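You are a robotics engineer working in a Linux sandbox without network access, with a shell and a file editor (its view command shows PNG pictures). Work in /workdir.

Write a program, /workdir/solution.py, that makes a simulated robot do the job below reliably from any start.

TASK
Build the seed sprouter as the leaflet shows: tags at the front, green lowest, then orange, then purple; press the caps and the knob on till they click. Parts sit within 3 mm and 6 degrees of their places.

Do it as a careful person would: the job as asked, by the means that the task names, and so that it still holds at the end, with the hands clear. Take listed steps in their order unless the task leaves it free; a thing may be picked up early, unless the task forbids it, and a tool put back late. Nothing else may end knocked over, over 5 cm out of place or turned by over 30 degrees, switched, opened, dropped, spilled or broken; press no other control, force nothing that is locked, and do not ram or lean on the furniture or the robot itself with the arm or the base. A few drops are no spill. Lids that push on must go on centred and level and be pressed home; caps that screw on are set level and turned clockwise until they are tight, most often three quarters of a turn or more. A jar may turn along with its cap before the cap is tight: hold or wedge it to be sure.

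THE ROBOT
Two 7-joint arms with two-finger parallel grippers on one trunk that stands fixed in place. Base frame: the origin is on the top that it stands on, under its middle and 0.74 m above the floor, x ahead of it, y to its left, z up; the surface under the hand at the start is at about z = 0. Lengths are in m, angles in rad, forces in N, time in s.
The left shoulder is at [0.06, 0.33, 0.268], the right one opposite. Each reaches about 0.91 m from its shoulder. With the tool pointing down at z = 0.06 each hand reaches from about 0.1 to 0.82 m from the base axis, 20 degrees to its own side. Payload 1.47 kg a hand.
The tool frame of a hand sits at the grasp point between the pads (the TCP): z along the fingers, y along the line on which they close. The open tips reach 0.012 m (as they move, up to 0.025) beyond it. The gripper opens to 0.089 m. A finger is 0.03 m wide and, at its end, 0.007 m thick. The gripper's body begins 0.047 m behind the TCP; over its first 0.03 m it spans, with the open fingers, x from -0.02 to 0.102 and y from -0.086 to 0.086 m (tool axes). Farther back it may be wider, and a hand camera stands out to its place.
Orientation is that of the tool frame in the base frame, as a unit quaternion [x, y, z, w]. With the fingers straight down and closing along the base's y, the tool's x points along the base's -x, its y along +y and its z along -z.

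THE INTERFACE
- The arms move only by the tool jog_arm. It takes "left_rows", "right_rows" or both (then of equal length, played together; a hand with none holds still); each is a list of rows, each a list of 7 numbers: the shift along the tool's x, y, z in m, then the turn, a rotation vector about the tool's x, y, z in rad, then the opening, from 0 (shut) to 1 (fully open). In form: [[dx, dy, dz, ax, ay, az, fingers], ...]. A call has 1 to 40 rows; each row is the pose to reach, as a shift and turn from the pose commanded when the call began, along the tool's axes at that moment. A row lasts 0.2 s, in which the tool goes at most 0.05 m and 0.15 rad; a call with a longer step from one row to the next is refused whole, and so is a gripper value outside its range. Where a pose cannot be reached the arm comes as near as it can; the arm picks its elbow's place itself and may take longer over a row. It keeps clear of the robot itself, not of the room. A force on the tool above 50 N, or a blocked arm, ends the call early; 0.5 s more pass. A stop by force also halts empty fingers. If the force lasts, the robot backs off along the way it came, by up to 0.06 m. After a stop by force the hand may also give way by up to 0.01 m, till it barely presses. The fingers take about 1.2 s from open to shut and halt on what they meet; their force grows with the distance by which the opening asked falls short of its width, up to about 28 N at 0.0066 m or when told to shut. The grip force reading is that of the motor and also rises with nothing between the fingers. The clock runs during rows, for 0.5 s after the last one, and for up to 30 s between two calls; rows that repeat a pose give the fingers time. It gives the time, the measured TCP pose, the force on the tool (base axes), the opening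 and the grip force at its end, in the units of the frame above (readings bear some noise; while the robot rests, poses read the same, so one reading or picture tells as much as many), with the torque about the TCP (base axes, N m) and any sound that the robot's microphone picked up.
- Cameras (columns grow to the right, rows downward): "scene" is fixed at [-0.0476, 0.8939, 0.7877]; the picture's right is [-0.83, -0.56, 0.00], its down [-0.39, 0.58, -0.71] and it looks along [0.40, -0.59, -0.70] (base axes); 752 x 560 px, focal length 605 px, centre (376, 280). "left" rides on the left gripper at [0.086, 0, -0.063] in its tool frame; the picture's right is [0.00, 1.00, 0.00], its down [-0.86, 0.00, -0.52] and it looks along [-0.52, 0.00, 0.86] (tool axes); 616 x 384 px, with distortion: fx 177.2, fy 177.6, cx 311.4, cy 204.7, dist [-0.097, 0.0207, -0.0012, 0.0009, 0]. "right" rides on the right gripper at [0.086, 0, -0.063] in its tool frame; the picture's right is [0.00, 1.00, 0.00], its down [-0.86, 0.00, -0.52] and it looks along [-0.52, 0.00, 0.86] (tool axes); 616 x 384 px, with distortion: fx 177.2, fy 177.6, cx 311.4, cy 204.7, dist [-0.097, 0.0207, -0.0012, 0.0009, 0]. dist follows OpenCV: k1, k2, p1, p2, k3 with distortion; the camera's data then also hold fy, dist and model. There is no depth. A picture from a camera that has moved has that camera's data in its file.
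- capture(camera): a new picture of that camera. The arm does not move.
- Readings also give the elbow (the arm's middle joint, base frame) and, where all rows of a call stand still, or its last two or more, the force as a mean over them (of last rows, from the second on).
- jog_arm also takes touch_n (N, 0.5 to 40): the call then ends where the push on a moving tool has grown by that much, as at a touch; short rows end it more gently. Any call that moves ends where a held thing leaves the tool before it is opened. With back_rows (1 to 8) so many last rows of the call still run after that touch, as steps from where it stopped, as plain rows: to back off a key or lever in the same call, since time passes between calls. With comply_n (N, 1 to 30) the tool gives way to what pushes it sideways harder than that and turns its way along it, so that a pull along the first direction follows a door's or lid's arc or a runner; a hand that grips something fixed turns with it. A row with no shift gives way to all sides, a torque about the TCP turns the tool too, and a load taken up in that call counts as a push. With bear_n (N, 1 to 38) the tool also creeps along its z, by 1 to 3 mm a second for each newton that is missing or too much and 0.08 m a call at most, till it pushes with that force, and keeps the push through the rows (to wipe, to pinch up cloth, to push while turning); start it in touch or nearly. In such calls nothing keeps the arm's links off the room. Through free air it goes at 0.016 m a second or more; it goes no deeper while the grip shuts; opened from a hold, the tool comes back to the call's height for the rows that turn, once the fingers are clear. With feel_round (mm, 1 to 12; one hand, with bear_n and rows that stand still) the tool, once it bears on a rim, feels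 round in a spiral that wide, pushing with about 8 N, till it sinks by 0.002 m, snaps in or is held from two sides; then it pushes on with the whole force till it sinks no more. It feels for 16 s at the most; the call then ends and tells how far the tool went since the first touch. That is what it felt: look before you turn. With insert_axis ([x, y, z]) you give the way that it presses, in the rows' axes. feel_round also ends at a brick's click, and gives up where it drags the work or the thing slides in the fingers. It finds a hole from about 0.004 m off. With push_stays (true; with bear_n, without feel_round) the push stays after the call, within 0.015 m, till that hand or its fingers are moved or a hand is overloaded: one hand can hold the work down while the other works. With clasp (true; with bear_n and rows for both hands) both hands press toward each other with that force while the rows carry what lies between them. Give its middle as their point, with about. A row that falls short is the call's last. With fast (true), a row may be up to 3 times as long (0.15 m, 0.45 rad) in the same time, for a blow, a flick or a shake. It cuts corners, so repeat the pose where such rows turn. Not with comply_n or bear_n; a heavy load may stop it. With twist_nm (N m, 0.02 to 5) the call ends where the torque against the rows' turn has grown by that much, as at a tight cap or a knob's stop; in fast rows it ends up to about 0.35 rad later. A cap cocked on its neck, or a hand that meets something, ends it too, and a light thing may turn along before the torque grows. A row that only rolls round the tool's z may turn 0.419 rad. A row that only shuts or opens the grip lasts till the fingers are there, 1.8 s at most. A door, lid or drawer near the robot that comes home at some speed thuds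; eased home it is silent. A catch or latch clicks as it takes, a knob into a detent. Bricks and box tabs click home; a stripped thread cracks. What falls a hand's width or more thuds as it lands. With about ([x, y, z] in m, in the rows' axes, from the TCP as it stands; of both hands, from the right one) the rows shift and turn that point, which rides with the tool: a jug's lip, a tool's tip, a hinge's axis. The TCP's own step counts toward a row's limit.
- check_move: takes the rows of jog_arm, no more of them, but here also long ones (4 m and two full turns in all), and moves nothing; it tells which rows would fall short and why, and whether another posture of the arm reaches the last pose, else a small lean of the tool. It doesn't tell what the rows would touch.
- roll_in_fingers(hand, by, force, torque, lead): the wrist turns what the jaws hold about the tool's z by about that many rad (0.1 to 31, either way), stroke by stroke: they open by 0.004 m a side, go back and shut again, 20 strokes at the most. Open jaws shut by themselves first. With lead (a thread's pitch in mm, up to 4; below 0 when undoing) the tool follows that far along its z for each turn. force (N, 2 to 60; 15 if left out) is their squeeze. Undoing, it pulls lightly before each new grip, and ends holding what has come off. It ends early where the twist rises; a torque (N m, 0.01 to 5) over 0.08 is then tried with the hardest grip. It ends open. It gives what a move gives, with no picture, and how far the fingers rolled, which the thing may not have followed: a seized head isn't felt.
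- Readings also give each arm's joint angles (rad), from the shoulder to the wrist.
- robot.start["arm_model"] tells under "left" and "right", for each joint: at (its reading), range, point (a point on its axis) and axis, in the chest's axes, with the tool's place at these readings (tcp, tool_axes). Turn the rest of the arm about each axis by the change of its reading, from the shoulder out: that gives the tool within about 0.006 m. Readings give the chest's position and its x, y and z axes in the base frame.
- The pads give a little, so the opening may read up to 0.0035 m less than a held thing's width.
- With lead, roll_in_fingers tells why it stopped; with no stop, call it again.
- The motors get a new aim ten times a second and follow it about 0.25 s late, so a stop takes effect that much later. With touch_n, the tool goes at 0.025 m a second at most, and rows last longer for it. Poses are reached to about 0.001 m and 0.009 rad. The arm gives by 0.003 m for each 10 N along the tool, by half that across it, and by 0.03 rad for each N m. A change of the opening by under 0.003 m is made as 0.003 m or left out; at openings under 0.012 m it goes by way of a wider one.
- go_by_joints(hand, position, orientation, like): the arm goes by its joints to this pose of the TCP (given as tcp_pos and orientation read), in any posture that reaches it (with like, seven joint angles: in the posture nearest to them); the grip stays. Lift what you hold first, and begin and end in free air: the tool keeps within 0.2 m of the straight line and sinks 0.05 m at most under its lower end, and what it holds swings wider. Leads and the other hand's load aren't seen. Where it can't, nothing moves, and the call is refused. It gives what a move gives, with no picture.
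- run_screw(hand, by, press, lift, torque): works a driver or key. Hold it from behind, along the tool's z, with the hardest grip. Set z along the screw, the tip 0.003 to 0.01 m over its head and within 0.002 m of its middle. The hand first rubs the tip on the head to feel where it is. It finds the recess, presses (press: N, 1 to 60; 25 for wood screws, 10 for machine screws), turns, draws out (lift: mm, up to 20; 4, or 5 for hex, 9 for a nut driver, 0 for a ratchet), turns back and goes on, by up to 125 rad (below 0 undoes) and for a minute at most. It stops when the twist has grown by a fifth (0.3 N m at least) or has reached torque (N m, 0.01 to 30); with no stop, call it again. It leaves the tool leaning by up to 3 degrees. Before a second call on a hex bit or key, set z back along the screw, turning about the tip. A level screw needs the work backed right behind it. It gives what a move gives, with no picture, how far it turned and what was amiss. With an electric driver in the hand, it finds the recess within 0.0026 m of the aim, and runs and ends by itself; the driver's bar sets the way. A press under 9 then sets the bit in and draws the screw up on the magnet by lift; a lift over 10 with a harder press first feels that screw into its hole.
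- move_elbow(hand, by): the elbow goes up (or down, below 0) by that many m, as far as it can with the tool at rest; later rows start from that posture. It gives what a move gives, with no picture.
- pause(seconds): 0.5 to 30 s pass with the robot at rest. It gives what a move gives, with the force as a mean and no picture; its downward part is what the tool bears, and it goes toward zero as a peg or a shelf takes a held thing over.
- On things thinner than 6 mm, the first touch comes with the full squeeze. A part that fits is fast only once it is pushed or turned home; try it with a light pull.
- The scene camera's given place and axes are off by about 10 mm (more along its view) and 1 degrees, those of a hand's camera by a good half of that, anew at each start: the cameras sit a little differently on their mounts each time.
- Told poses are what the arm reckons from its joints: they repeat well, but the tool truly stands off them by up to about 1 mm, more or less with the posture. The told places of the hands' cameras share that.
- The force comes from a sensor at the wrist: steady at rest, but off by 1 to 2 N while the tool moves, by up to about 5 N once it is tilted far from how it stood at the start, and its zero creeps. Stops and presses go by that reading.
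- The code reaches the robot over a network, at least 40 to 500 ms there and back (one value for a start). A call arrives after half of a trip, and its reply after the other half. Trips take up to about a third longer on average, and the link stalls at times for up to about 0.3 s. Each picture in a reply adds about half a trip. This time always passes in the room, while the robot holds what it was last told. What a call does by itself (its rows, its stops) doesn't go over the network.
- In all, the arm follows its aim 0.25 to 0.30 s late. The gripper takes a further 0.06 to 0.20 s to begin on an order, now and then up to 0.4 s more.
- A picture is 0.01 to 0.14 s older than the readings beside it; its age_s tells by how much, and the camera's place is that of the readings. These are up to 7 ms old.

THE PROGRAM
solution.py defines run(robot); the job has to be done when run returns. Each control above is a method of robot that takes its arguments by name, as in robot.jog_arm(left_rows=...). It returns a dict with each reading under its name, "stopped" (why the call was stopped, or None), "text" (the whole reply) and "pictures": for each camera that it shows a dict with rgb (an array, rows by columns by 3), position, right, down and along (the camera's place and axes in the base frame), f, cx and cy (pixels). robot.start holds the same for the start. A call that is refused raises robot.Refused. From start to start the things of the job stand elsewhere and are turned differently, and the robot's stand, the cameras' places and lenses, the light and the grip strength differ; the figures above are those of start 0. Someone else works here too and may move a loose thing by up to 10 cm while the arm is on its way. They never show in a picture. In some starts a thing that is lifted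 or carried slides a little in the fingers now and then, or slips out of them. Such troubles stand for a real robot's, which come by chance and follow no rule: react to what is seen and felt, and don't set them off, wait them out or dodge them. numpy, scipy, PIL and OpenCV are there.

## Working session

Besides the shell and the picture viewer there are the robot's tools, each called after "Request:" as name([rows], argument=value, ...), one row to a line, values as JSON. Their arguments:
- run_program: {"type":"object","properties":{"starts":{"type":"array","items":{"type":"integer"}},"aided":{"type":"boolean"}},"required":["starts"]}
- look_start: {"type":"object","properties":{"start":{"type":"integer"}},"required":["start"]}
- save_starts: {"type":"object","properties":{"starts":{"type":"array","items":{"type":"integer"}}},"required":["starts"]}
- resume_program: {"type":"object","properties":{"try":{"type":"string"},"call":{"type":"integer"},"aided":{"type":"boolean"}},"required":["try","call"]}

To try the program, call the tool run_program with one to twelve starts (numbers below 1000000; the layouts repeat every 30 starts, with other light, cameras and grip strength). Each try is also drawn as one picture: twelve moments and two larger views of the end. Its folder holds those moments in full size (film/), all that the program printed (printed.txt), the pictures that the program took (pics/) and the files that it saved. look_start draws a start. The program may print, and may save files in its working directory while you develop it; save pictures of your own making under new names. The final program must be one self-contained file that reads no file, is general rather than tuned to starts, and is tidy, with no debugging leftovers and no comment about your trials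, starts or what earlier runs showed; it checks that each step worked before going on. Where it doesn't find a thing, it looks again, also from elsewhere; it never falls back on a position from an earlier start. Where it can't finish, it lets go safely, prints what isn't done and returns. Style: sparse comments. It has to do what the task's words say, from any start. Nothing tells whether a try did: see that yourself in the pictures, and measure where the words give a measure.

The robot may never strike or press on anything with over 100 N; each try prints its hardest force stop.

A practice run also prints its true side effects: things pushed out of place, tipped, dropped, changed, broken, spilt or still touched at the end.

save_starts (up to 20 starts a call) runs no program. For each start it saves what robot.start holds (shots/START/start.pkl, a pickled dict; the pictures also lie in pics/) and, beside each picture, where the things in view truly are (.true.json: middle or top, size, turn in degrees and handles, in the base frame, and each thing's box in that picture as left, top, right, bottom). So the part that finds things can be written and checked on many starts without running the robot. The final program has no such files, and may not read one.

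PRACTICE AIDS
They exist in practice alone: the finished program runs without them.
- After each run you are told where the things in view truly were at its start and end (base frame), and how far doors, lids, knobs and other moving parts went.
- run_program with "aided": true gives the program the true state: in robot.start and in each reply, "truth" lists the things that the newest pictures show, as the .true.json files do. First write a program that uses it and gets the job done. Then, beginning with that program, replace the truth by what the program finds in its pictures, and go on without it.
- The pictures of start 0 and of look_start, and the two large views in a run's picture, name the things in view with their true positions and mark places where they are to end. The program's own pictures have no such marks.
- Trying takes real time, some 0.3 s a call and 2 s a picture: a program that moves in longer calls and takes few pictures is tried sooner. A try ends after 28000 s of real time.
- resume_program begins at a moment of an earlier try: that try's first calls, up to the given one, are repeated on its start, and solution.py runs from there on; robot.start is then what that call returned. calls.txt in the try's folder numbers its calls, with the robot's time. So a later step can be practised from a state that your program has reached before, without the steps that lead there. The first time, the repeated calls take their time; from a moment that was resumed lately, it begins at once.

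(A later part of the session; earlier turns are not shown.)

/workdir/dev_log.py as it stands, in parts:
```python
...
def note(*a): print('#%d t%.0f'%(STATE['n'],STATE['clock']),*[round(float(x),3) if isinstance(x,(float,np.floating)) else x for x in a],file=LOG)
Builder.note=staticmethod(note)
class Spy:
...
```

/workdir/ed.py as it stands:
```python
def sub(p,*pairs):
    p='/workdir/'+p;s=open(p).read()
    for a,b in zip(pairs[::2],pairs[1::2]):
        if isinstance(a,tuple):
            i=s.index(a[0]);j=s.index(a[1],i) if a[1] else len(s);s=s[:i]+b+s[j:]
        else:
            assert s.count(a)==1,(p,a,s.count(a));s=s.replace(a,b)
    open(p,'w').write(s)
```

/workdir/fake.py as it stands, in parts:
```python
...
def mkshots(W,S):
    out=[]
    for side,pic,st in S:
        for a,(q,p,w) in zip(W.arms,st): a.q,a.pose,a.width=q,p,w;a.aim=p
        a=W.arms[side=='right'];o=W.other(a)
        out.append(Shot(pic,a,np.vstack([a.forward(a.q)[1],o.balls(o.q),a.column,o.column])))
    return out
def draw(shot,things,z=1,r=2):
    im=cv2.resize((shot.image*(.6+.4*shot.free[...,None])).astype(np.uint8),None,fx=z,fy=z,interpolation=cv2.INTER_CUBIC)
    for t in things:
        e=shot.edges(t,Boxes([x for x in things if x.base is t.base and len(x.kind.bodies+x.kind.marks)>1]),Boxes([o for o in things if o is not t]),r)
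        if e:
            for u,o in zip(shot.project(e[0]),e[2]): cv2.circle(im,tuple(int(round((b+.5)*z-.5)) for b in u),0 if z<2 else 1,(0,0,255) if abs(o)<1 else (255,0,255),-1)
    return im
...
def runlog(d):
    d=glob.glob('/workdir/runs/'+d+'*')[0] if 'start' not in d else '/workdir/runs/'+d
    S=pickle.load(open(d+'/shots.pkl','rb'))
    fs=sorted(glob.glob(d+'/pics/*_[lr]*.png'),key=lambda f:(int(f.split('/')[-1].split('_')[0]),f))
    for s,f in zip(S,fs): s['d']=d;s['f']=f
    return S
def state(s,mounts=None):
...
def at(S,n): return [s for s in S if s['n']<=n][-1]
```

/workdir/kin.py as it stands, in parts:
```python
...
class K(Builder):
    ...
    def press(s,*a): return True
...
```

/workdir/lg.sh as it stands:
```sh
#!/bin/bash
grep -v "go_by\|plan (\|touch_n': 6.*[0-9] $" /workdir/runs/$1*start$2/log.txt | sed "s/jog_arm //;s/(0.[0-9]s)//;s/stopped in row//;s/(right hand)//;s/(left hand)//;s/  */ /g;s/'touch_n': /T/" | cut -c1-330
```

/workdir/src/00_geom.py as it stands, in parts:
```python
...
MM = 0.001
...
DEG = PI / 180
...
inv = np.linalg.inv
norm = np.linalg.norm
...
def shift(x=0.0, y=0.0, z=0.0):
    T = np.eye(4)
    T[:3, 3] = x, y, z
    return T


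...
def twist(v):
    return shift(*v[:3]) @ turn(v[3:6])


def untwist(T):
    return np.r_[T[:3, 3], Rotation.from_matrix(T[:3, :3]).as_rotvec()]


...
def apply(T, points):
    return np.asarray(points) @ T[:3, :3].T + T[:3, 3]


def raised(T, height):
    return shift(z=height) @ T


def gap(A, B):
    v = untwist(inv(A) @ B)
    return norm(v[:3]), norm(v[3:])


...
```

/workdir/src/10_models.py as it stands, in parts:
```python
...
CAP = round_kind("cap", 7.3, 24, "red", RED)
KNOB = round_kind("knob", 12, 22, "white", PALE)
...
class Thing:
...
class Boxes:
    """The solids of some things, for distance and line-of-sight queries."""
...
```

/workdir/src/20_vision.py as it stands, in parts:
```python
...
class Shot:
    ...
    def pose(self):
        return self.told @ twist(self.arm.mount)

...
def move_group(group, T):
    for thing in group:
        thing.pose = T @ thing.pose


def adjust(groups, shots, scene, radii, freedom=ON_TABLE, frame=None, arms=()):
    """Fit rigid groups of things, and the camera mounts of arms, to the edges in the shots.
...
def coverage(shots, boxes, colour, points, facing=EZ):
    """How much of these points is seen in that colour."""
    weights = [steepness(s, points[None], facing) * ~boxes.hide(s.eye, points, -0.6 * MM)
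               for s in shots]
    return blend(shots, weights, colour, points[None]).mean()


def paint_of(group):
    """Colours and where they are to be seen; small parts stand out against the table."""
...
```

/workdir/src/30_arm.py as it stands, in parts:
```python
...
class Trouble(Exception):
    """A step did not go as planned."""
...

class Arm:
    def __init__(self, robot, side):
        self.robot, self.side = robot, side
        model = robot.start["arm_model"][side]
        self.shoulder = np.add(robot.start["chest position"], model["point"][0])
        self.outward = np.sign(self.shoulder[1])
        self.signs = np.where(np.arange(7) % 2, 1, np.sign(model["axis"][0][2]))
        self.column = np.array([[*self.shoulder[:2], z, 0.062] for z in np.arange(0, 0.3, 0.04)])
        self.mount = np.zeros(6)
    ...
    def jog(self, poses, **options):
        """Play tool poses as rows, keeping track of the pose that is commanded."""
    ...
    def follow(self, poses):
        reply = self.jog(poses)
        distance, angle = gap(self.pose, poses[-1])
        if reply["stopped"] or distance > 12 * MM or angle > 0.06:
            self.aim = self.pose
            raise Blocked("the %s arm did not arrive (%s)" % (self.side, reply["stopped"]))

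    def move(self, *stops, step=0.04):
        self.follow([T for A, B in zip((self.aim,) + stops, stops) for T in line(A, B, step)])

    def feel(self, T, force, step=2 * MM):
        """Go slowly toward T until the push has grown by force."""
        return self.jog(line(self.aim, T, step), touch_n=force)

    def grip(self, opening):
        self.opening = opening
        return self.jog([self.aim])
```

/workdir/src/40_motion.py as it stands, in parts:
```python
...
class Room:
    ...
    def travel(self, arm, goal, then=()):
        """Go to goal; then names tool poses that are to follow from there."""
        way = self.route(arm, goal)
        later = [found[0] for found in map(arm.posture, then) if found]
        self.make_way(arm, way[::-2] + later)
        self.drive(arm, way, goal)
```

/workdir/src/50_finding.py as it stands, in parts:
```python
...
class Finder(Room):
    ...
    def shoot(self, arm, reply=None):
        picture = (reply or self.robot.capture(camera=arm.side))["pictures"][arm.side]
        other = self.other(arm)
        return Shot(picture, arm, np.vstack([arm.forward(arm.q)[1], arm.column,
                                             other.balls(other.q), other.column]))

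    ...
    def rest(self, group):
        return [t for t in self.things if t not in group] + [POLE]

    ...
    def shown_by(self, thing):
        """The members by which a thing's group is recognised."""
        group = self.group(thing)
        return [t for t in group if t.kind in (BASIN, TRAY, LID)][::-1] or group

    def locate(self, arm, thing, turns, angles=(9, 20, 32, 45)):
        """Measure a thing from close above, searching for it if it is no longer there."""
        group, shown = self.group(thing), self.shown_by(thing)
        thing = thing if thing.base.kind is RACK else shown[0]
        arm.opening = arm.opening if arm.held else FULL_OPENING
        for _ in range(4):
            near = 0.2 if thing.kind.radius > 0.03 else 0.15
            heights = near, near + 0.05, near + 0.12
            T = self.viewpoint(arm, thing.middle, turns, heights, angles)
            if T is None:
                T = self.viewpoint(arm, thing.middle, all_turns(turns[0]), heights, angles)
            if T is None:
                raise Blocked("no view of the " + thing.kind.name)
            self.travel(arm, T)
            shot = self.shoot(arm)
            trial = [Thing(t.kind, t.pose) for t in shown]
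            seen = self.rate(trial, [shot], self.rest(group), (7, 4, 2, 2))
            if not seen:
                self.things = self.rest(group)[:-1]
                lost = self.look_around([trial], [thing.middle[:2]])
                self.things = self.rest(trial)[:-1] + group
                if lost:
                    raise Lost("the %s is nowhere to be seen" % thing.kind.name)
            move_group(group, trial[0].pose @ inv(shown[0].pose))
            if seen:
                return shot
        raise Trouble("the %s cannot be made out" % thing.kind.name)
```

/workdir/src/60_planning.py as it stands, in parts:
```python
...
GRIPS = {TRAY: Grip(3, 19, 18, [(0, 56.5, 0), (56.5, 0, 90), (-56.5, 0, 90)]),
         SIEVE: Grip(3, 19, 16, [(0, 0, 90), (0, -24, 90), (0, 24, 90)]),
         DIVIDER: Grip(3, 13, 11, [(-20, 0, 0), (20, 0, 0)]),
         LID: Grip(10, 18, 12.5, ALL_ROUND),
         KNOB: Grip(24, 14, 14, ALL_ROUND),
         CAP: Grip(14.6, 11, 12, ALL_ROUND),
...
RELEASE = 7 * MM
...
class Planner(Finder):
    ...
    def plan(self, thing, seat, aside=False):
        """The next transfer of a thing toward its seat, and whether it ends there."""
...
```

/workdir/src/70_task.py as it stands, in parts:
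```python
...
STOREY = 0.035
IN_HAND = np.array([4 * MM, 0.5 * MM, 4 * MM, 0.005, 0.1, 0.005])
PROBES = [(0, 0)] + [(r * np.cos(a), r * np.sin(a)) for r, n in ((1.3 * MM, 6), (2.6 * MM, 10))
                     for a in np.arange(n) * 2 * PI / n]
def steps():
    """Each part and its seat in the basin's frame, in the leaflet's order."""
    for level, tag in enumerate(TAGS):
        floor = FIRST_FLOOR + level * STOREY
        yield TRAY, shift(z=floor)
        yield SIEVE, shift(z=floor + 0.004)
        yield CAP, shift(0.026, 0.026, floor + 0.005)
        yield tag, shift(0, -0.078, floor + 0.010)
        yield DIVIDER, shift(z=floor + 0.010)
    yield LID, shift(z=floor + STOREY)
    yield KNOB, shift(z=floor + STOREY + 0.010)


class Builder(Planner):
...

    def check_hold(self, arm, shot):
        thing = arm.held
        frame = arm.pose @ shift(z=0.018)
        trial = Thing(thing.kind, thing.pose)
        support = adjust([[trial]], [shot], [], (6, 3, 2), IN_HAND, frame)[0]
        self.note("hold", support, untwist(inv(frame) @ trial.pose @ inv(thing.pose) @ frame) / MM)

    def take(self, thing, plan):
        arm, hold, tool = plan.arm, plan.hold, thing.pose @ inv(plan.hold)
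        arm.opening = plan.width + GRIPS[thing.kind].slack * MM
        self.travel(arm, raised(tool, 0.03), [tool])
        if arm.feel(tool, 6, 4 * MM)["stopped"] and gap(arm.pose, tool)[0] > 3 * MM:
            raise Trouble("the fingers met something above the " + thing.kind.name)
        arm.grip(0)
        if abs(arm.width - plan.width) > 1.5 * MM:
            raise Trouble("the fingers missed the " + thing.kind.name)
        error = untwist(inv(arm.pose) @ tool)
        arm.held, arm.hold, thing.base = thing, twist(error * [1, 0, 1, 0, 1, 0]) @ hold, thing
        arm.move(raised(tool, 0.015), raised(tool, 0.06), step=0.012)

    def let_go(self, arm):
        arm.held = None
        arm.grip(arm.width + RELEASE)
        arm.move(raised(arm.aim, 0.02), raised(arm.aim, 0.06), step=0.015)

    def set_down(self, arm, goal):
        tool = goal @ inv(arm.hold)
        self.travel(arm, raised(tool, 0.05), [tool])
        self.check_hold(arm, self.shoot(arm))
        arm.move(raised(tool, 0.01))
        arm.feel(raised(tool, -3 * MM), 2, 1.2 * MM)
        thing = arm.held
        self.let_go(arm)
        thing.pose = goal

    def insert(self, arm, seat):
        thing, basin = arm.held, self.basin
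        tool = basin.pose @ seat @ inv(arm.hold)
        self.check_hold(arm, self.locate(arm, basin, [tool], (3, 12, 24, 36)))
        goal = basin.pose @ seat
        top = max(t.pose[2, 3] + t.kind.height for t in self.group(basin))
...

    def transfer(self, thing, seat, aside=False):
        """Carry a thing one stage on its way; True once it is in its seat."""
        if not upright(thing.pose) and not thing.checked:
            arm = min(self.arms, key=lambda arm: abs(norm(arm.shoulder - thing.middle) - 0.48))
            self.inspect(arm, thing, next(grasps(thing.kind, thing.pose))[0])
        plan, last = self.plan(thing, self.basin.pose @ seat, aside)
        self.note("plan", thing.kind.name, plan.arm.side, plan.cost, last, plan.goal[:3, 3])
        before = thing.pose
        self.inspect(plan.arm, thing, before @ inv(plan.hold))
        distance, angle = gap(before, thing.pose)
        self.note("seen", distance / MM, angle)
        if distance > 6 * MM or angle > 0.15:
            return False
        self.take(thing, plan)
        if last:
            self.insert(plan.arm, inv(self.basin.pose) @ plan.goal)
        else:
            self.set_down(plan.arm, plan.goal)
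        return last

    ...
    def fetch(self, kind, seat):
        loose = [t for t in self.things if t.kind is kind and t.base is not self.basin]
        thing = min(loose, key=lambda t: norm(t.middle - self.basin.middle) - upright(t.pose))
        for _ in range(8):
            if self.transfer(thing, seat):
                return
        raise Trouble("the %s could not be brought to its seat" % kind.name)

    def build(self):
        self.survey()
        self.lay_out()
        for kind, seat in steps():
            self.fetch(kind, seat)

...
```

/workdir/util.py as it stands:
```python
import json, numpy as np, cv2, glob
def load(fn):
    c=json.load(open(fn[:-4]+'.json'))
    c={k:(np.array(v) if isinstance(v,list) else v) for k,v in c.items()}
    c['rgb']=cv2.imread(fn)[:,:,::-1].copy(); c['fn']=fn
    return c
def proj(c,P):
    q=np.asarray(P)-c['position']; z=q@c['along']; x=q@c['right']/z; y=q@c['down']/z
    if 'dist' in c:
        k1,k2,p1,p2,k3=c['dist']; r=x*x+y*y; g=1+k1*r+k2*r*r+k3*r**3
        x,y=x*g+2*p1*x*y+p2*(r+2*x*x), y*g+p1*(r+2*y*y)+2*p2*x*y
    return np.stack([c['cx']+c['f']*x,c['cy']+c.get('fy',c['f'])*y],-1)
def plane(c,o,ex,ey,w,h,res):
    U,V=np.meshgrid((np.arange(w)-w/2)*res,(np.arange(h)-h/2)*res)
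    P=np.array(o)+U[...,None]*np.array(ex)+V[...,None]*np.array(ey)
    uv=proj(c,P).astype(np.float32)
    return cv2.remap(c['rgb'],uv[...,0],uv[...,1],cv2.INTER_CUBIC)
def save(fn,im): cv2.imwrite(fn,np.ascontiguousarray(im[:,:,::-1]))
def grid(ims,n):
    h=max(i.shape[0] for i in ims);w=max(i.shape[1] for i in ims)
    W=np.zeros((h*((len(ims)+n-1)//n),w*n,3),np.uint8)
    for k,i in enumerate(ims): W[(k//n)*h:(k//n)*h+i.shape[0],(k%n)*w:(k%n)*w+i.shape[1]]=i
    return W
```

```bash
cd /workdir && ./lg.sh 014 1 | grep -v '~~\|^ [a-z]'
```

```text
#164 t401 rate tray 0.731 [393.2 76.92 60. ] 
#164 t401 hold 0.818 [ 0.08 -0.06 0.22 0.1 -3.26 0. ]
#166 t403 hold 0.778 [-0.12 0.04 0.12 -0.04 -8.21 -0.01]
#166 t403 hover 0.888 [-1.04 0.43 -0. 0. 0. 5.6 ]
#168 t409 left {T5} pos [420. 52.1 96.3] F [-0.5, 0.5, -0.2] w 0.015 16 : TOUCH
#168 t409 short 15.1 [ 0.1 -0.14]
#170 t411 left {T5} pos [421.3 52.1 97.1] F [-0.7, 0.5, 0.4] w 0.015 4 : TOUCH
#170 t411 short 15.899 [ 1.4 -0.14]
#172 t414 left {T5} pos [420.7 52.6 96.7] F [-0.6, 0.3, 0.8] w 0.015 5 : TOUCH
#172 t414 short 15.5 [0.8 0.36]
#174 t418 left {T5} pos [419.4 53.3 82.1] F [-0.7, 0.1, 0.9] w 0.015 12 : TOUCH
#174 t418 short 0.9 [-0.5 1.06]
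#175 t422 left {'bear_n': 25} pos [419.9 52.5 79.6] F [-8.8, 6.9, 24.6] w 0.015 heard: snap
#175 t422 pressed -1.6
#176 t423 left {T30} pos [420. 52.5 79.6] F [-8.7, 6.7, 24.9] w 0.015 
#179 t427 plan green tag right 0.117 True [0.32 0.08 0.05]
#181 t433 rate rack 0.841 [ 392.28 -349.17 6.25] 
#181 t433 seen 1.252 0.0
#188 t447 rate tray 0.786 [393.25 78.61 60. ] 
#188 t447 hold 0.833 [ -0.52 -0.23 0.01 0.65 -10.63 -0.18]
#190 t450 hold 0.8 [-0.28 0.11 -0.66 -0.15 0.54 0.16]
#190 t450 hover 0.874 [ 0.24 -0.02 0. 0. -0. 0.38]
#192 t456 right {T5} pos [315.7 77. 90.6] F [0.4, -0.3, 0.9] w 0.003 21 : TOUCH
#192 t456 short 1.901 [ 0.46 -0.21]
#195 t459 plan divider right 0.09 True [0.39 0.08 0.05]
#197 t464 rate rack 0.647 [ 392.3 -349.42 6.25] 
#197 t464 seen 0.218 0.001
#203 t475 rate tray 0.689 [393.44 78.37 60. ] 
#203 t475 hold 0.962 [ 0.01 0.31 1.1 -2.11 -53.02 0.04]
#205 t477 hold 0.943 [ -0.84 0.04 2.98 -2.92 -77.07 0.02]
#205 t477 hover 0.86 [-0.58 0.05 0. -0. 0. 1.16]
#207 t483 right {T5} pos [393.5 59. 89.7] F [0.3, 0.6, 1.6] w 0.003 19 : TOUCH
#207 t483 short 5.163 [-0.13 0.44]
#209 t486 right {T5} pos [394.6 59.5 90.4] F [-0.4, 0.0, 0.2] w 0.003 4 : TOUCH
#209 t486 short 5.622 [0.97 0.94]
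#211 t489 right {T5} pos [394.4 60.5 90.1] F [-0.1, -0.3, 0.5] w 0.003 5 : TOUCH
#211 t489 short 5.413 [0.77 1.94]
#213 t492 right {T5} pos [393.7 60.2 89.7] F [-0.1, -0.1, 1.2] w 0.003 5 : TOUCH
#213 t492 short 5.188 [0.07 1.64]
#215 t494 right {T5} pos [393. 60. 89.3] F [0.3, 0.2, 1.4] w 0.003 4 : TOUCH
#215 t494 short 4.751 [-0.63 1.44]
#218 t498 plan tray left 0.015 True [0.39 0.08 0.07]
#222 t510 rate tray 0.812 [295. 244.45 21. ] 
#222 t510 seen 0.36 0.001
#229 t526 rate tray 0.67 [393.4 77.37 60. ] 
#229 t526 hold 0.907 [-1.21 0.59 0.32 0.66 2.35 -0.94]
#231 t529 hold 0.785 [ -2.44 -0.46 0.21 3.52 8.63 -13.41]
#231 t529 hover 0.93 [-0.62 -0.38 0. -0. 0. 2.97]
#233 t533 left {T5} pos [393.4 134.8 123.1] F [-0.4, 0.5, 1.5] w 0.003 10 : TOUCH
#233 t533 short -0.022 [1.02 0.32]
#236 t536 plan sieve left 0.318 True [0.39 0.08 0.08]
#238 t542 rate sieve 0.984 [498.81 -85.73 14. ] 
#238 t542 seen 0.358 0.002
#244 t554 rate tray 0.71 [392.14 78.53 95. ] 
#244 t554 hold 0.702 [-0.12 0.16 1.08 0.19 -0.14 -1.82]
#246 t556 hold 0.693 [-0.68 0.28 0.92 -0.71 3.44 1.5 ]
#246 t556 hover 0.885 [ 0.25 -0.01 -0. 0. -0. -0.04]
#248 t563 left {T5} pos [392.8 78.1 114.8] F [-0.6, 0.4, 1.2] w 0.003 25 : TOUCH
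#248 t563 short -0.399 [ 0.4 -0.18]
#251 t566 plan cap right 0.151 True [0.42 0.05 0.08]
#254 t574 rate cap 0.833 [198.87 -72.61 12. ] 
#254 t574 seen 2.645 0.013
#261 t590 rate tray 0.831 [391.96 77.69 95. ] 
#261 t590 hold 0.818 [ -0.67 0.13 3.18 -0.21 -89.4 -0.05]
#263 t592 hold 0.846 [ -0.64 0.04 1.84 0.03 -53.4 -0.01]
#263 t592 hover 0.803 [-0.33 0.31 0. 0. -0. 0.37]
#265 t599 right {T5} pos [418.8 52. 117. ] F [0.4, 0.1, 1.1] w 0.015 24 : TOUCH
#265 t599 short 0.5 [ 0.37 -0.09]
#266 t603 right {'bear_n': 25} pos [419.4 52.7 112.6] F [-7.6, -9.3, 24.2] w 0.015 heard: snap
#266 t603 pressed -3.9
#267 t604 right {T30} pos [419.5 52.7 112.6] F [-7.7, -9.2, 23.9] w 0.015 
#269 t608 Traceback (most recent call last):
 File "solution.py", line 1314, in run
 File "solution.py", line 1342, in _run
 File "solution.py", line 1254, in fetch
 File "solution.py", line 1236, in transfer
 File "solution.py", line 1216, in insert
 File "solution.py", line 1172, in let_go
 File "solution.py", line 639, in move
 File "solution.py", line 636, in follow
<run_path>.Blocked: the right arm did not arrive (None)

#269 t608 end
```

View /workdir/runs/014_start1/film.png

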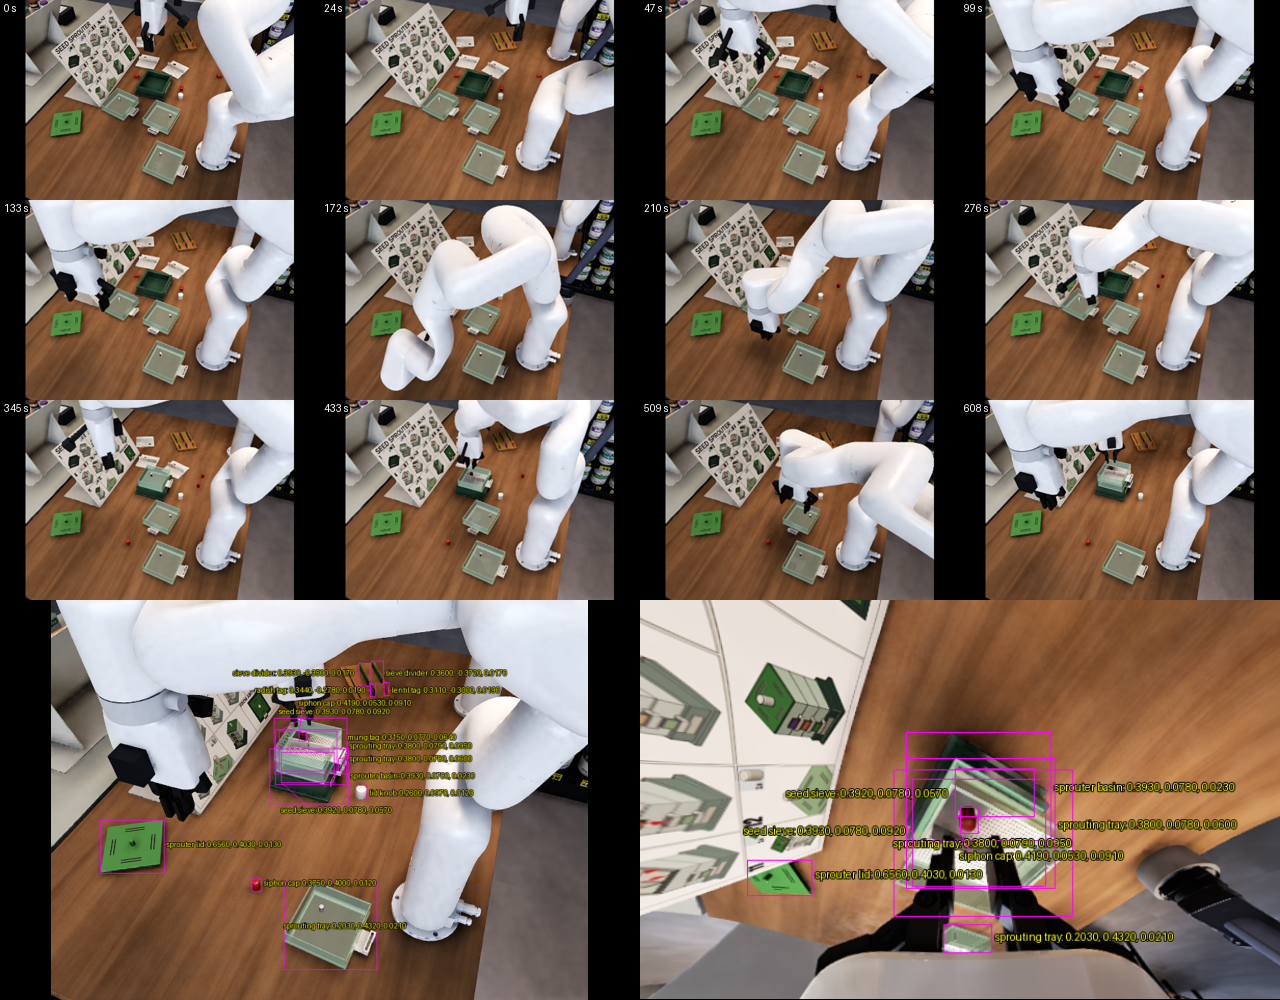

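```bash
cd /workdir && ls runs/014_start1/pics | head -8; cat > t.py <<'E'
from fake import *
np.set_printoptions(precision=2)
S=runlog('014')
print(len(S),len(glob.glob('runs/014_start1/pics/*_[lr]*.png')))
ims=[]
for s in S:
    if 200<s['n']<232:
        print(s['n'],s['f'][-14:],[(t['centre'],t['size'],t['yaw']) for t in s['truth'] if 'divider' in t['name'] and t['centre'][2]>.03], (s['things'][s['held']][1][:3,3]*1e3) if s['held'] is not None else '')
print(S[-1]['truth'][0])
E
python3 t.py
```

```text
197_left.json
197_left.png
199_left.json
199_left.png
213_left.json
213_left.png
216_right.json
216_right.png
22 22
203 /239_right.png [([0.394, 0.022, 0.169], [0.098, 0.003, 0.022], -90.0)] [393.6   22.93 160.56]
205 /241_right.png [([0.394, 0.078, 0.096], [0.098, 0.003, 0.022], -90.0)] [393.9   79.48  88.09]
218 /255_right.png [([0.392, 0.078, 0.06], [0.098, 0.003, 0.022], -90.0)] 
222 s/260_left.png [([0.392, 0.078, 0.06], [0.098, 0.003, 0.022], -90.0)] 
229 s/267_left.png [([0.392, 0.078, 0.06], [0.098, 0.003, 0.022], -90.0)] [318.75  22.58 147.51]
231 s/269_left.png [([0.392, 0.078, 0.06], [0.098, 0.003, 0.022], -90.0)] [392.48  75.05  89.29]
{'name': 'sprouter basin', 'centre': [0.393, 0.078, 0.023], 'size': [0.144, 0.144, 0.046], 'yaw': -90.0, 'tilt': 0, 'foot_top_z': [0.0, 0.046]}
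```

```bash
cd /workdir && cat > thold.py <<'E'
from fake import *
np.set_printoptions(precision=1)
NM={'green tag':'mung','orange tag':'lentil','purple tag':'radish','sieve':'seed sieve','lid':'sprouter lid'}
def true_of(s,t):
    c=[x for x in s['truth'] or [] if NM.get(t.kind.name,t.kind.name) in x['name']]
    c=[x for x in c if norm(x['centre']-t.middle)<.04]
    return c[0] if c else None
def mid(t): return apply(t.pose,(t.kind.corners.min(0)+t.kind.corners.max(0))/2)
if __name__=='__main__':
 for r in sys.argv[1:]:
  for s in runlog(r):
    if s['held'] is None: continue
    W,sh=state(s);a=sh.arm;t=a.held;x=true_of(s,t)
    frame=a.pose@shift(z=.018);tr=Thing(t.kind,t.pose);sup=adjust([[tr]],[sh],[],(6,3,2),IN_HAND,frame)[0]
    R=a.pose[:3,:3].T
    print(r,s['n'],t.kind.name,'sup %.2f'%sup,'est',R@(mid(tr)-mid(t))*1e3,'%.1f deg'%(untwist(inv(frame)@tr.pose@inv(t.pose)@frame)[4]/DEG),'true',x and (R@(x['centre']-mid(t))*1e3,x['tilt'],round((np.diff(x['foot_top_z'])[0]-t.kind.height)*1e3)))
E
python3 thold.py 013 014
```

```text
013 54 cap sup 0.50 est [-1.3  0.2  1.3] 0.2 deg true (array([-1. ,  0.2, -0.5]), 90, -9)
013 66 cap sup 0.55 est [-1.8 -0.2  0.5] -2.7 deg true (array([-1.1, -0. , -1.2]), 2, 0)
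013 80 cap sup 0.47 est [-1.3  0.2  1. ] 0.1 deg true None
013 93 cap sup 0.50 est [-2.6  0.3  1.3] -2.5 deg true None
013 108 cap sup 0.61 est [ 0.7  0.1 -0.2] 1.0 deg true (array([ 0.7, -0.5,  0.2]), 90, -9)
013 121 cap sup 0.60 est [-2.3  0.3  1.8] -0.3 deg true (array([-0.8,  0. , -0.4]), 2, 1)
013 133 tray sup 0.67 est [0.7 0.4 1.2] 0.1 deg true (array([ 0.9, -0.6,  0.6]), 0, 0)
013 135 tray sup 0.79 est [-0.1 -0.1  0.4] 0.2 deg true (array([ 0. , -0. ,  0.3]), 0, 1)
013 148 sieve sup 0.63 est [0.1 0.2 0.4] -0.5 deg true (array([-0.6,  0.3, -0.2]), 0, 1)
013 150 sieve sup 0.62 est [-0.5  0.  -0.1] 0.9 deg true (array([-1.2,  0.5,  0.4]), 0, 0)
013 163 cap sup 0.68 est [ 0.6 -0.2 -0.1] -2.2 deg true (array([-0.8, -0.4, -0.2]), 0, 0)
013 165 cap sup 0.75 est [ 0.3  0.2 -0.1] -2.1 deg true (array([-0.5, -0.1, -0.5]), 0, 0)
014 164 cap sup 0.65 est [ 0.6 -0.3 -0.2] -2.2 deg true (array([-0.7,  0.2,  0.3]), 0, 0)
014 166 cap sup 0.70 est [ 0.3  0.2 -0.2] -2.3 deg true (array([-1.3, -0.6, -0.6]), 0, 0)
014 188 green tag sup 0.39 est [-0.8 -0.2  0.2] -1.1 deg true (array([-1.8, -0.6,  0.4]), 0, 0)
014 190 green tag sup 0.38 est [ 0.2  0.4 -1.5] -1.1 deg true (array([-1.2, -0.1,  0.1]), 0, 0)
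014 203 divider sup 0.58 est [-0.4  0.3  2.3] -3.0 deg true (array([-1. ,  0.4,  2.6]), 4, 6)
014 205 divider sup 0.58 est [-1.5  0.1  4.7] -4.6 deg true (array([-1.5,  0.1,  3.1]), 4, 6)
014 229 tray sup 0.85 est [-1.1  0.6  0.3] 0.0 deg true (array([-1.2, -0.6,  0.5]), 0, 1)
014 231 tray sup 0.68 est [-1.6 -0.3  0.6] 0.5 deg true (array([-0.9, -0.9,  0.2]), 0, 0)
014 244 sieve sup 0.54 est [-0.5  0.1  1.1] 0.2 deg true (array([-0.1,  0. , -0.2]), 0, 1)
014 246 sieve sup 0.50 est [-0.7  0.3  1. ] 0.3 deg true (array([-0.2,  0.2,  0.4]), 0, 1)
014 261 cap sup 0.52 est [-1.1  0.5  2.7] -5.0 deg true None
014 263 cap sup 0.76 est [-0.6  0.2  1.4] -4.0 deg true None
```

```bash
cd /workdir && sed -i 's/a.q,a.pose,a.width=q,p,w;a.aim=p/a.q,a.pose,a.width=q,p,w;a.aim=p;a.opening=w/' fake.py && cat > t.py <<'E'
from fake import *
np.set_printoptions(precision=1)
S=runlog('014')
ims=[]
for n in (166,190,205,261,263,246):
    s=at(S,n);W,sh=state(s);a=sh.arm;t=a.held;frame=a.pose@shift(z=.018)
    for fr in (np.array([.1*MM,.1*MM,.1*MM,.001,.001,.001]),IN_HAND):
        tr=Thing(t.kind,t.pose);sup=adjust([[tr]],[sh],[],(6,3,2),fr,frame)[0]
        print(n,t.kind.name,'%.2f'%sup,untwist(inv(frame)@tr.pose@inv(t.pose)@frame)*1e3)
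    ims.append(draw(sh,[tr],3)[170*3:310*3,240*3:385*3])
cv2.imwrite('v/a.png',np.vstack([np.hstack(ims[:3]),np.hstack(ims[3:])])[:,:,::-1])
E
python3 t.py
```

```text
166 cap 0.78 [-0.  0. -0. -0. -0. -0.]
166 cap 0.78 [-0.1  0.   0.1 -0.  -8.2 -0. ]
190 green tag 0.82 [-0.  0. -0. -0. -0.  0.]
190 green tag 0.80 [-0.3  0.1 -0.7 -0.1  0.5  0.2]
205 divider 0.72 [-0.  -0.1  0.  -0.1 -0.  -0.3]
205 divider 0.94 [ -0.8   0.    3.   -2.9 -77.1   0. ]
261 cap 0.46 [ 0.  0.  0. -0.  0. -0.]
261 cap 0.82 [ -0.7   0.1   3.2  -0.2 -89.4  -0.1]
263 cap 0.57 [ 0. -0.  0.  0. -0. -0.]
263 cap 0.85 [ -0.6   0.    1.8   0.  -53.4  -0. ]
246 sieve 0.45 [ 0.   0.   0.1 -0.1  0.1  0.1]
246 sieve 0.69 [-0.7  0.3  0.9 -0.7  3.4  1.5]
```

View /workdir/v/a.png

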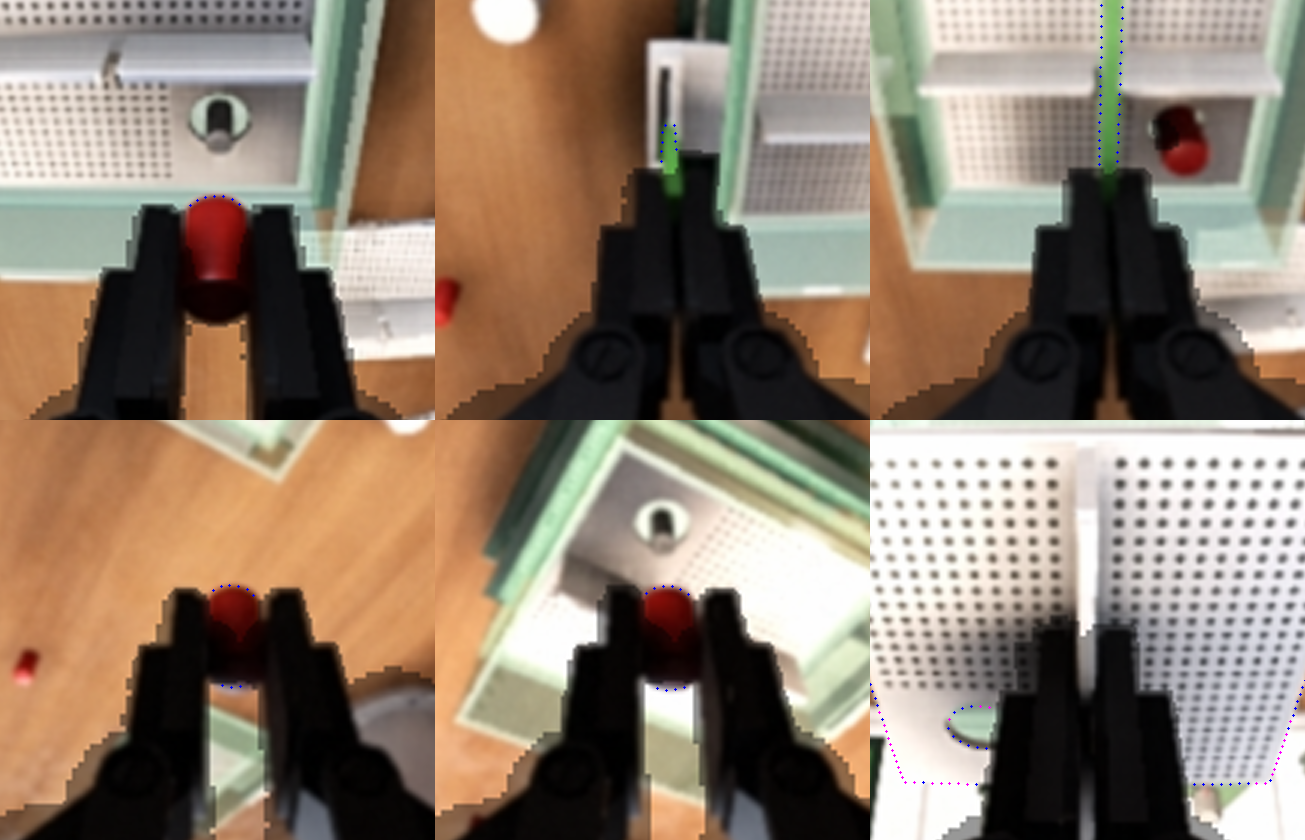

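```bash
cd /workdir && python3 - <<'E'
from ed import sub
sub('src/30_arm.py','distance > 12 * MM or angle > 0.06','distance > 6 * MM or angle > 0.04',
'''    def grip(self, opening):''','''    def press(self, limit, travel):
        """Push down a little harder each time until something clicks, then ease off."""
        start, zero, clicked = self.aim, self.force[2], False
        while not clicked and self.force[2] - zero < limit and self.pose[2, 3] > start[2, 3] - travel:
            reply = self.jog([raised(self.aim, -1.5 * MM)] * 2)
            clicked = heard_click(reply)
            self.note("press", self.force, (self.pose - start)[:3, 3] / MM)
            if reply["stopped"]:
                break
        self.jog([raised(self.aim, self.pose[2, 3] - self.aim[2, 3])])
        return clicked

    def grip(self, opening):''',
'''class Arm:''','''def heard_click(reply):
    return any(row.startswith("heard") and ("snap" in row or "click" in row)
               for row in reply["text"].splitlines())


class Arm:''')
sub('src/50_finding.py','''    def locate(self, arm''','''    def refine(self, thing, shot):
        """Correct a thing's group by a close picture; False if it is not seen where expected."""
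        group, shown = self.group(thing), self.shown_by(thing)
        trial = [Thing(t.kind, t.pose) for t in shown]
        support = adjust([trial], [shot], self.rest(group), (5, 3, 2, 2))[0]
        self.note("refine", thing.kind.name, support, untwist(inv(shown[0].pose) @ trial[0].pose)[[0, 1, 5]] / MM)
        if support < 0.5 or norm(trial[0].middle - shown[0].middle) > 5 * MM:
            return False
        move_group(group, trial[0].pose @ inv(shown[0].pose))
        return True

    def locate(self, arm''')
sub('src/70_task.py','shift(0, -0.078, floor + 0.010)','shift(0, -0.078, floor + 0.012)',
('    def check_hold','    def transfer'),'''    def check_hold(self, arm, shot):
        """Correct the hold if the picture shows that the part has slid in the fingers."""
        thing, frame = arm.held, arm.pose @ shift(z=0.018)
        trial = Thing(thing.kind, thing.pose)
        support = adjust([[trial]], [shot], [], (8, 5, 3, 2), IN_HAND, frame)[0]
        slide = untwist(inv(frame) @ trial.pose @ inv(thing.pose) @ frame)
        self.note("hold", support, slide[[0, 2, 4]] / MM)
        if support > 0.55 and thing.kind.radius > 0.03:
            thing.pose = frame @ twist(slide * [1, 0, 1, 0, 1, 0]) @ inv(frame) @ thing.pose
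            arm.hold = inv(arm.pose) @ thing.pose

    def take(self, thing, plan):
        arm, hold, tool = plan.arm, plan.hold, thing.pose @ inv(plan.hold)
        arm.opening = plan.width + GRIPS[thing.kind].slack * MM
        self.travel(arm, raised(tool, 0.045), [tool])
        if not self.refine(thing, self.shoot(arm)):
            self.note("NOT THERE")
        tool = thing.pose @ inv(hold)
        arm.move(raised(tool, 0.025))
        if arm.feel(tool, 6, 4 * MM)["stopped"] and gap(arm.pose, tool)[0] > 3 * MM:
            raise Trouble("the fingers met something above the " + thing.kind.name)
        arm.grip(0)
        if abs(arm.width - plan.width) > 1.5 * MM:
            raise Trouble("the fingers missed the " + thing.kind.name)
        error = untwist(inv(arm.pose) @ tool)
        arm.held, arm.hold, thing.base = thing, twist(error * [1, 0, 1, 0, 1, 0]) @ hold, thing
        arm.move(raised(tool, 0.008), step=0.003)
        arm.move(raised(tool, 0.06), step=0.015)

    def let_go(self, arm):
        arm.held = None
        arm.grip(arm.width + RELEASE)
        arm.move(raised(arm.aim, 0.02), raised(arm.aim, 0.07), step=0.015)

    def set_down(self, arm, goal):
        tool = goal @ inv(arm.hold)
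        self.travel(arm, raised(tool, 0.05), [tool])
        self.check_hold(arm, self.shoot(arm))
        tool = goal @ inv(arm.hold)
        arm.move(raised(tool, 0.01))
        arm.feel(raised(tool, -3 * MM), 2, 1.2 * MM)
        thing = arm.held
        self.let_go(arm)
        thing.pose = goal

    def line_up(self, arm, seat):
        """Hover over the seat until a picture confirms the hold and the sprouter's place."""
        basin, seen = self.basin, False
        top = max(t.pose[2, 3] + t.kind.height for t in self.group(basin))
        rise = top + 0.012 - seat[2, 3]
        for _ in range(4):
            if not seen:
                tool = basin.pose @ seat @ inv(arm.hold)
                self.check_hold(arm, self.locate(arm, basin, [tool], (3, 12, 24, 36)))
            before = basin.pose @ seat @ inv(arm.hold)
            self.travel(arm, raised(before, rise), [before])
            shot = self.shoot(arm)
            self.check_hold(arm, shot)
            seen = self.refine(basin, shot)
            tool = basin.pose @ seat @ inv(arm.hold)
            if seen and np.dot(gap(before, tool), (1, 0.1)) < 5 * MM:
                arm.move(raised(tool, rise - 6 * MM))
                return tool
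        raise Trouble("the %s cannot be lined up" % arm.held.kind.name)

    def lower(self, arm, tool):
        """Let the part down, feeling around its place until it sinks in."""
        force = 8 if arm.held.kind in CLICKING else 4
        for x, y in PROBES:
            T = shift(*tool[:2, :2] @ (x, y)) @ tool
            if x or y:
                arm.move(raised(arm.aim, 3 * MM), raised(T, arm.aim[2, 3] + 3 * MM - T[2, 3]))
            reply = arm.feel(raised(T, -8 * MM), force)
            short = arm.pose[2, 3] - tool[2, 3]
            self.note("short", short / MM, (arm.pose - tool)[:2, 3] / MM)
            if short < 3 * MM:
                return reply
        raise Trouble("the %s does not go in" % arm.held.kind.name)

    def confirm(self, arm, thing):
        shot = self.shoot(arm)
        seat = inv(self.basin.pose) @ thing.pose
        self.refine(self.basin, shot)
        trial = Thing(thing.kind, self.basin.pose @ seat)
        support = adjust([[trial]], [shot], self.rest([thing]), (5, 3, 2, 2), np.array([5 * MM] * 3 + [0.05] * 3))[0]
        self.note("confirm", support, untwist(inv(self.basin.pose @ seat) @ trial.pose) / MM,
                  coverage([shot], Boxes(self.rest([thing])), *paint_of([trial])[0]))
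        thing.pose = self.basin.pose @ seat

    def insert(self, arm, seat):
        thing = arm.held
        reply = self.lower(arm, self.line_up(arm, seat))
        if thing.kind in CLICKING and not heard_click(reply):
            self.note("clicked", arm.press(36, 5 * MM))
        self.let_go(arm)
        thing.pose = self.basin.pose @ seat
        self.confirm(arm, thing)
        thing.base = self.basin
        self.things.sort(key=lambda t: t is thing)

''','IN_HAND = ','CLICKING = CAP, KNOB\nIN_HAND = ',
'''            if self.transfer(thing, seat):
                return
''','''            try:
                if self.transfer(thing, seat):
                    return
            except Trouble as trouble:
                self.note("TROUBLE", trouble)
                for arm in self.arms:
                    self.shoot(arm)
                raise
''')
sub('dev_log.py','Builder.note=staticmethod(note)','Builder.note=Arm.note=staticmethod(note)')
E
echo "dict(run='013',call=162,shot=163)" > resume.txt; ./build.sh dev_log.py dev_resume.py
```

```text
(no output)
```

Request:
resume_program(try="013_start1", call=162, aided=true)

```text
start 1: the program ran to its end; ended at 806 s after 238 calls; force stops 0; side effects: none; picture: runs/015_start1/film.png
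truly, at the start (base frame, m): sprouter basin middle [0.393, 0.078, 0.023], turned -90.0 degrees; sprouting tray middle [0.296, 0.258, 0.021], turned 173.0 degrees; seed sieve middle [0.342, -0.078, 0.014], turned -107.0 degrees; sieve divider middle [0.359, -0.372, 0.017], turned -56.0 degrees; mung tag middle [0.378, -0.256, 0.019], turned -56.0 degrees; sprouting tray middle [0.475, 0.246, 0.021], turned -100.0 degrees; seed sieve middle [0.585, -0.251, 0.014], turned 115.0 degrees; sieve divider middle [0.393, -0.35, 0.017], turned -56.0 degrees; lentil tag middle [0.311, -0.3, 0.019], turned -56.0 degrees; seed sieve middle [0.499, -0.085, 0.014], turned -87.0 degrees; sieve divider middle [0.426, -0.328, 0.017], turned -56.0 degrees; radish tag middle [0.344, -0.278, 0.019], turned -56.0 degrees; sprouting tray middle [0.203, 0.432, 0.021], turned -94.0 degrees; sprouter lid middle [0.656, 0.403, 0.013], turned 121.0 degrees; siphon cap middle [0.121, -0.104, 0.008], turned -148.0 degrees; siphon cap middle [0.271, 0.044, 0.008], turned 102.0 degrees
truly, at the end (base frame, m): sprouter basin middle [0.393, 0.078, 0.023], turned -90.0 degrees; sprouting tray middle [0.381, 0.078, 0.095], turned -90.0 degrees; seed sieve middle [0.393, 0.079, 0.057], turned -90.0 degrees; sieve divider middle [0.359, -0.372, 0.017], turned -56.0 degrees; mung tag middle [0.314, 0.077, 0.064], turned -90.0 degrees; sprouting tray middle [0.38, 0.078, 0.06], turned -90.0 degrees; seed sieve middle [0.599, -0.253, 0.014], turned 114.0 degrees; sieve divider middle [0.393, 0.078, 0.095], turned 90.0 degrees; lentil tag middle [0.315, 0.077, 0.099], turned -90.0 degrees; seed sieve middle [0.393, 0.078, 0.092], turned -90.0 degrees; radish tag middle [0.344, -0.278, 0.019],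 turned -56.0 degrees; sprouting tray middle [0.381, 0.077, 0.13], turned -89.0 degrees; sprouter lid middle [0.656, 0.403, 0.013], turned 121.0 degrees; siphon cap middle [0.375, 0.4, 0.012], turned -10.0 degrees; siphon cap middle [0.419, 0.052, 0.091], turned -179.0 degrees; lid knob middle [0.26, 0.097, 0.012], turned -64.0 degrees
CRASH ine 637, in follow
    reply = self.jog(poses)
  File "solution.py", line 631, in jog
    raise Dropped("the %s left the fingers" % self.held.kind.name)
<run_path>.Dropped: the sieve left the fingers
```

```bash
cd /workdir && ./lg.sh 015 1 | grep -v '~~\|^ [a-z]\|TOUCH$\|seen\| rate ' | cut -d' ' -f1,3-
```

```text
#164 hold 0.818 [-0.06 0.18 -6.92]
#166 hold 0.857 [-0.05 0.47 -5.93]
#166 refine basin 0.865 [-1.06 0.33 4.13]
#168 short 15.299 [ 0.12 -0. ]
#170 short 14.799 [0.22 1.2 ]
#172 short 15.599 [0.92 0.8 ]
#174 short 15.899 [ 0.42 -0.5 ]
#176 short 16.099 [ 0.32 -0.8 ]
#178 short 15.599 [-0.28 -0.9 ]
#180 short 0.699 [-0.68 0.6 ]
#181 press [-0.7 0.5 2.6] [ 0.62 -0.05 -0.09]
#182 press [-2.7 1.4 6.8] [ 0.82 -0.25 -0.19]
#183 press [-1.6 1.2 8.1] [ 0.82 -0.25 -0.29]
#184 press [-3.4 2.7 12.4] [ 0.82 -0.25 -0.39]
#185 press [-4.2 3.6 14.8] [ 0.82 -0.35 -0.49]
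#186 left {} pos [419.6 52.4 80.4] F [-5.6, 4.6, 17.9] w 0.015 heard: snap
#186 press [-5.6 4.6 17.9] [ 0.92 -0.45 -1.49]
#187 clicked True
#190 refine basin 0.957 [ 0.24 -0.4 -4.01]
#190 confirm 0.875 [-0.77 -0.45 -0.82 -8.86 -1.29 0.25] 0.674
#190 plan green tag right 0.122 True [0.32 0.08 0.05]
#194 refine green tag 0.945 [-0.05 -0.03 0.38]
#202 hold 0.846 [-0.05 -1.76 3.16]
#204 hold 0.75 [-0.99 -1.2 -3.35]
#204 refine basin 0.872 [ 0.51 -0.05 2.05]
#206 short 7.4 [-0.1 0.67]
#208 short 7.7 [0.2 1.87]
#210 short 7.6 [1.1 1.47]
#212 short 8.1 [ 1.3 -0.03]
#214 short 7.7 [ 0.8 -0.23]
#216 short -0.2 [-0.9 0.07]
#219 refine basin 0.843 [-0.27 -0.1 0.45]
#219 confirm 0.889 [ 0.21 -0.48 0.5 -9.3 -0.05 -15.75] 0.998
#219 plan divider right 0.092 True [0.39 0.08 0.05]
#223 refine divider 0.917 [-0.4 -0.07 0.59]
#230 hold 0.962 [ -0.54 1.49 -55.09]
#232 hold 0.906 [ -0.61 1.64 -26.94]
#232 refine basin 0.85 [-0.98 0.11 -0.71]
#234 short 8.258 [ 0.48 -0.02]
#236 short 8.158 [0.78 1.18]
#238 short 8.258 [1.78 0.88]
#240 short -0.942 [ 1.38 -0.42]
#243 refine basin 0.918 [-0.17 0.95 1.52]
#243 confirm 0.757 [ 0.97 0.23 0.32 -8.23 -0.67 -2.33] 0.734
#243 plan tray left 0.014 True [0.39 0.08 0.07]
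#249 refine tray 0.94 [-0.22 -0.54 0.6 ]
#257 hold 0.878 [-0.39 0.71 0.59]
#259 hold 0.743 [ 0.49 -0.35 -0.84]
#259 refine basin 0.905 [-0.11 -0.47 4.08]
#261 short -0.356 [0.55 0.03]
#264 refine basin 0.957 [ 0.08 -0.23 -3.72]
#264 confirm 0.985 [-0.19 0.67 0.39 3.34 -2.08 4.38] 0.978
#264 plan sieve left 0.319 True [0.39 0.08 0.08]
#268 refine sieve 0.955 [-0.25 0.37 1.77]
#275 hold 0.711 [-0.83 0.91 1.1 ]
#277 hold 0.649 [-0.55 0.19 0.2 ]
#277 refine basin 0.958 [ 0.07 -0.5 -3.39]
#279 short -1.002 [ 0.79 -0.52]
#282 refine basin 0.911 [ 0.12 0.04 -3.04]
#282 confirm 0.506 [ -2.2 -1.1 3.9 100.42 -68.27 -71.46] 0.763
#282 plan cap right 0.15 True [0.42 0.05 0.08]
#287 refine cap 0.88 [ 0.42 0.09 29.98]
#295 hold 0.75 [ -0.36 3.06 -91.08]
#297 hold 0.769 [ -0.5 1.42 -53.18]
#297 refine basin 0.921 [-0.79 -0.33 2.75]
#299 short 15.5 [0.33 0.44]
#301 short 0.6 [ 0.83 -0.36]
#302 press [ 0.3 -0.1 2.6] [ 0.28 0.87 -0.08]
#303 press [ 0.1 -0.3 5.7] [ 0.18 1.07 -0.18]
#304 press [-0.4 -0.3 7.1] [ 0.38 1.07 -0.18]
#305 press [-1.8 -1.9 10.6] [ 0.48 1.07 -0.28]
#306 press [-2.9 -2.4 12.7] [ 0.58 1.07 -0.28]
#307 press [-4.1 -3.9 16.3] [ 0.68 1.17 -0.28]
#308 press [-4.7 -4.6 18.2] [ 0.68 1.27 -0.38]
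#309 press [-6.4 -6.3 21.7] [ 1.08 0.97 -0.58]
#310 press [-7.4 -7.4 23.7] [ 1.08 0.97 -0.68]
#311 right {} pos [419.7 53. 114.7] F [-7.4, -7.3, 23.8] w 0.015 heard: snap
#311 press [-7.4 -7.3 23.8] [ 0.78 1.17 -1.78]
#312 clicked True
#315 refine basin 0.91 [-0.5 0.38 -0.74]
#315 confirm 0.857 [ 0.93 -0.54 -2.53 -0.11 3.81 -0.01] 0.674
#315 plan orange tag left 0.453 True [0.31 0.08 0.09]
#320 refine orange tag 0.953 [-0.22 -0.09 0.69]
#327 hold 0.882 [ 0.35 -0.41 5.56]
#329 hold 0.867 [-0.24 -0.43 -1.94]
#329 refine basin 0.818 [ 0.39 -0.43 6.46]
#331 short 7.199 [ 0.53 -0.47]
#333 short 8.199 [ 0.13 -1.67]
#335 short 8.199 [-0.57 -1.47]
#337 short -0.201 [-1.17 -0.17]
#340 refine basin 0.908 [ 0.48 -1.17 -2.26]
#340 confirm 0.842 [ 0.61 0.25 -0.07 -14.83 -0.43 28.83] 0.584
#340 plan divider right 0.09 True [0.39 0.08 0.08]
#344 refine divider 0.98 [-0.25 0.11 0.14]
#352 hold 0.961 [-0.06 1.36 -7.11]
#354 hold 0.906 [ 0.06 1.54 -43.65]
#354 refine basin 0.932 [-0.17 0.1 1.25]
#356 hold 0.943 [-0. 0.77 3.03]
#356 refine basin 0.938 [-0.06 -0.51 -1.34]
#358 short 6.653 [0.46 0.21]
#360 short 6.753 [0.36 1.51]
#362 short 6.553 [1.46 1.11]
#364 short -2.647 [ 1.06 -0.09]
#367 refine basin 0.937 [0.17 0.92 2.02]
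#367 confirm 0.763 [-0.83 -0.23 0.35 4.77 1.03 1.24] 0.788
#367 plan tray left 1.459 True [0.39 0.08 0.11]
#371 refine tray 0.988 [-0.22 0.21 1.01]
#380 hold 0.834 [-0.41 0.74 3.23]
#382 hold 0.751 [ 0.09 -0.07 1.23]
#382 refine basin 0.921 [-0.11 -0.74 6.82]
#384 short -0.492 [ 0.14 -0.05]
#387 refine basin 0.91 [-0.2 0.2 -2.17]
#387 confirm 0.919 [ 0.35 0.88 0.11 4.49 -2.81 2.52] 0.99
#387 plan sieve right 0.128 True [0.39 0.08 0.11]
#391 refine sieve 0.976 [-0.12 0.03 2.23]
#398 right {} pos [ 600.9 -250.8 227.1] F [0.1, 0.1, 0.3] w 0.0 heard: thud / 5 : the held thing left the tool
#398 TROUBLE the sieve left the fingers
#400 Traceback (most recent call last):
 "solution.py", line 1377, in run
 "solution.py", line 1405, in _run
 "solution.py", line 1312, in fetch
 "solution.py", line 1293, in transfer
 "solution.py", line 1269, in insert
 "solution.py", line 1231, in line_up
 "solution.py", line 982, in locate
 "solution.py", line 770, in travel
 "solution.py", line 755, in drive
 "solution.py", line 637, in follow
 "solution.py", line 631, in jog
<run_path>.Dropped: sieve left the fingers

#400 end
```

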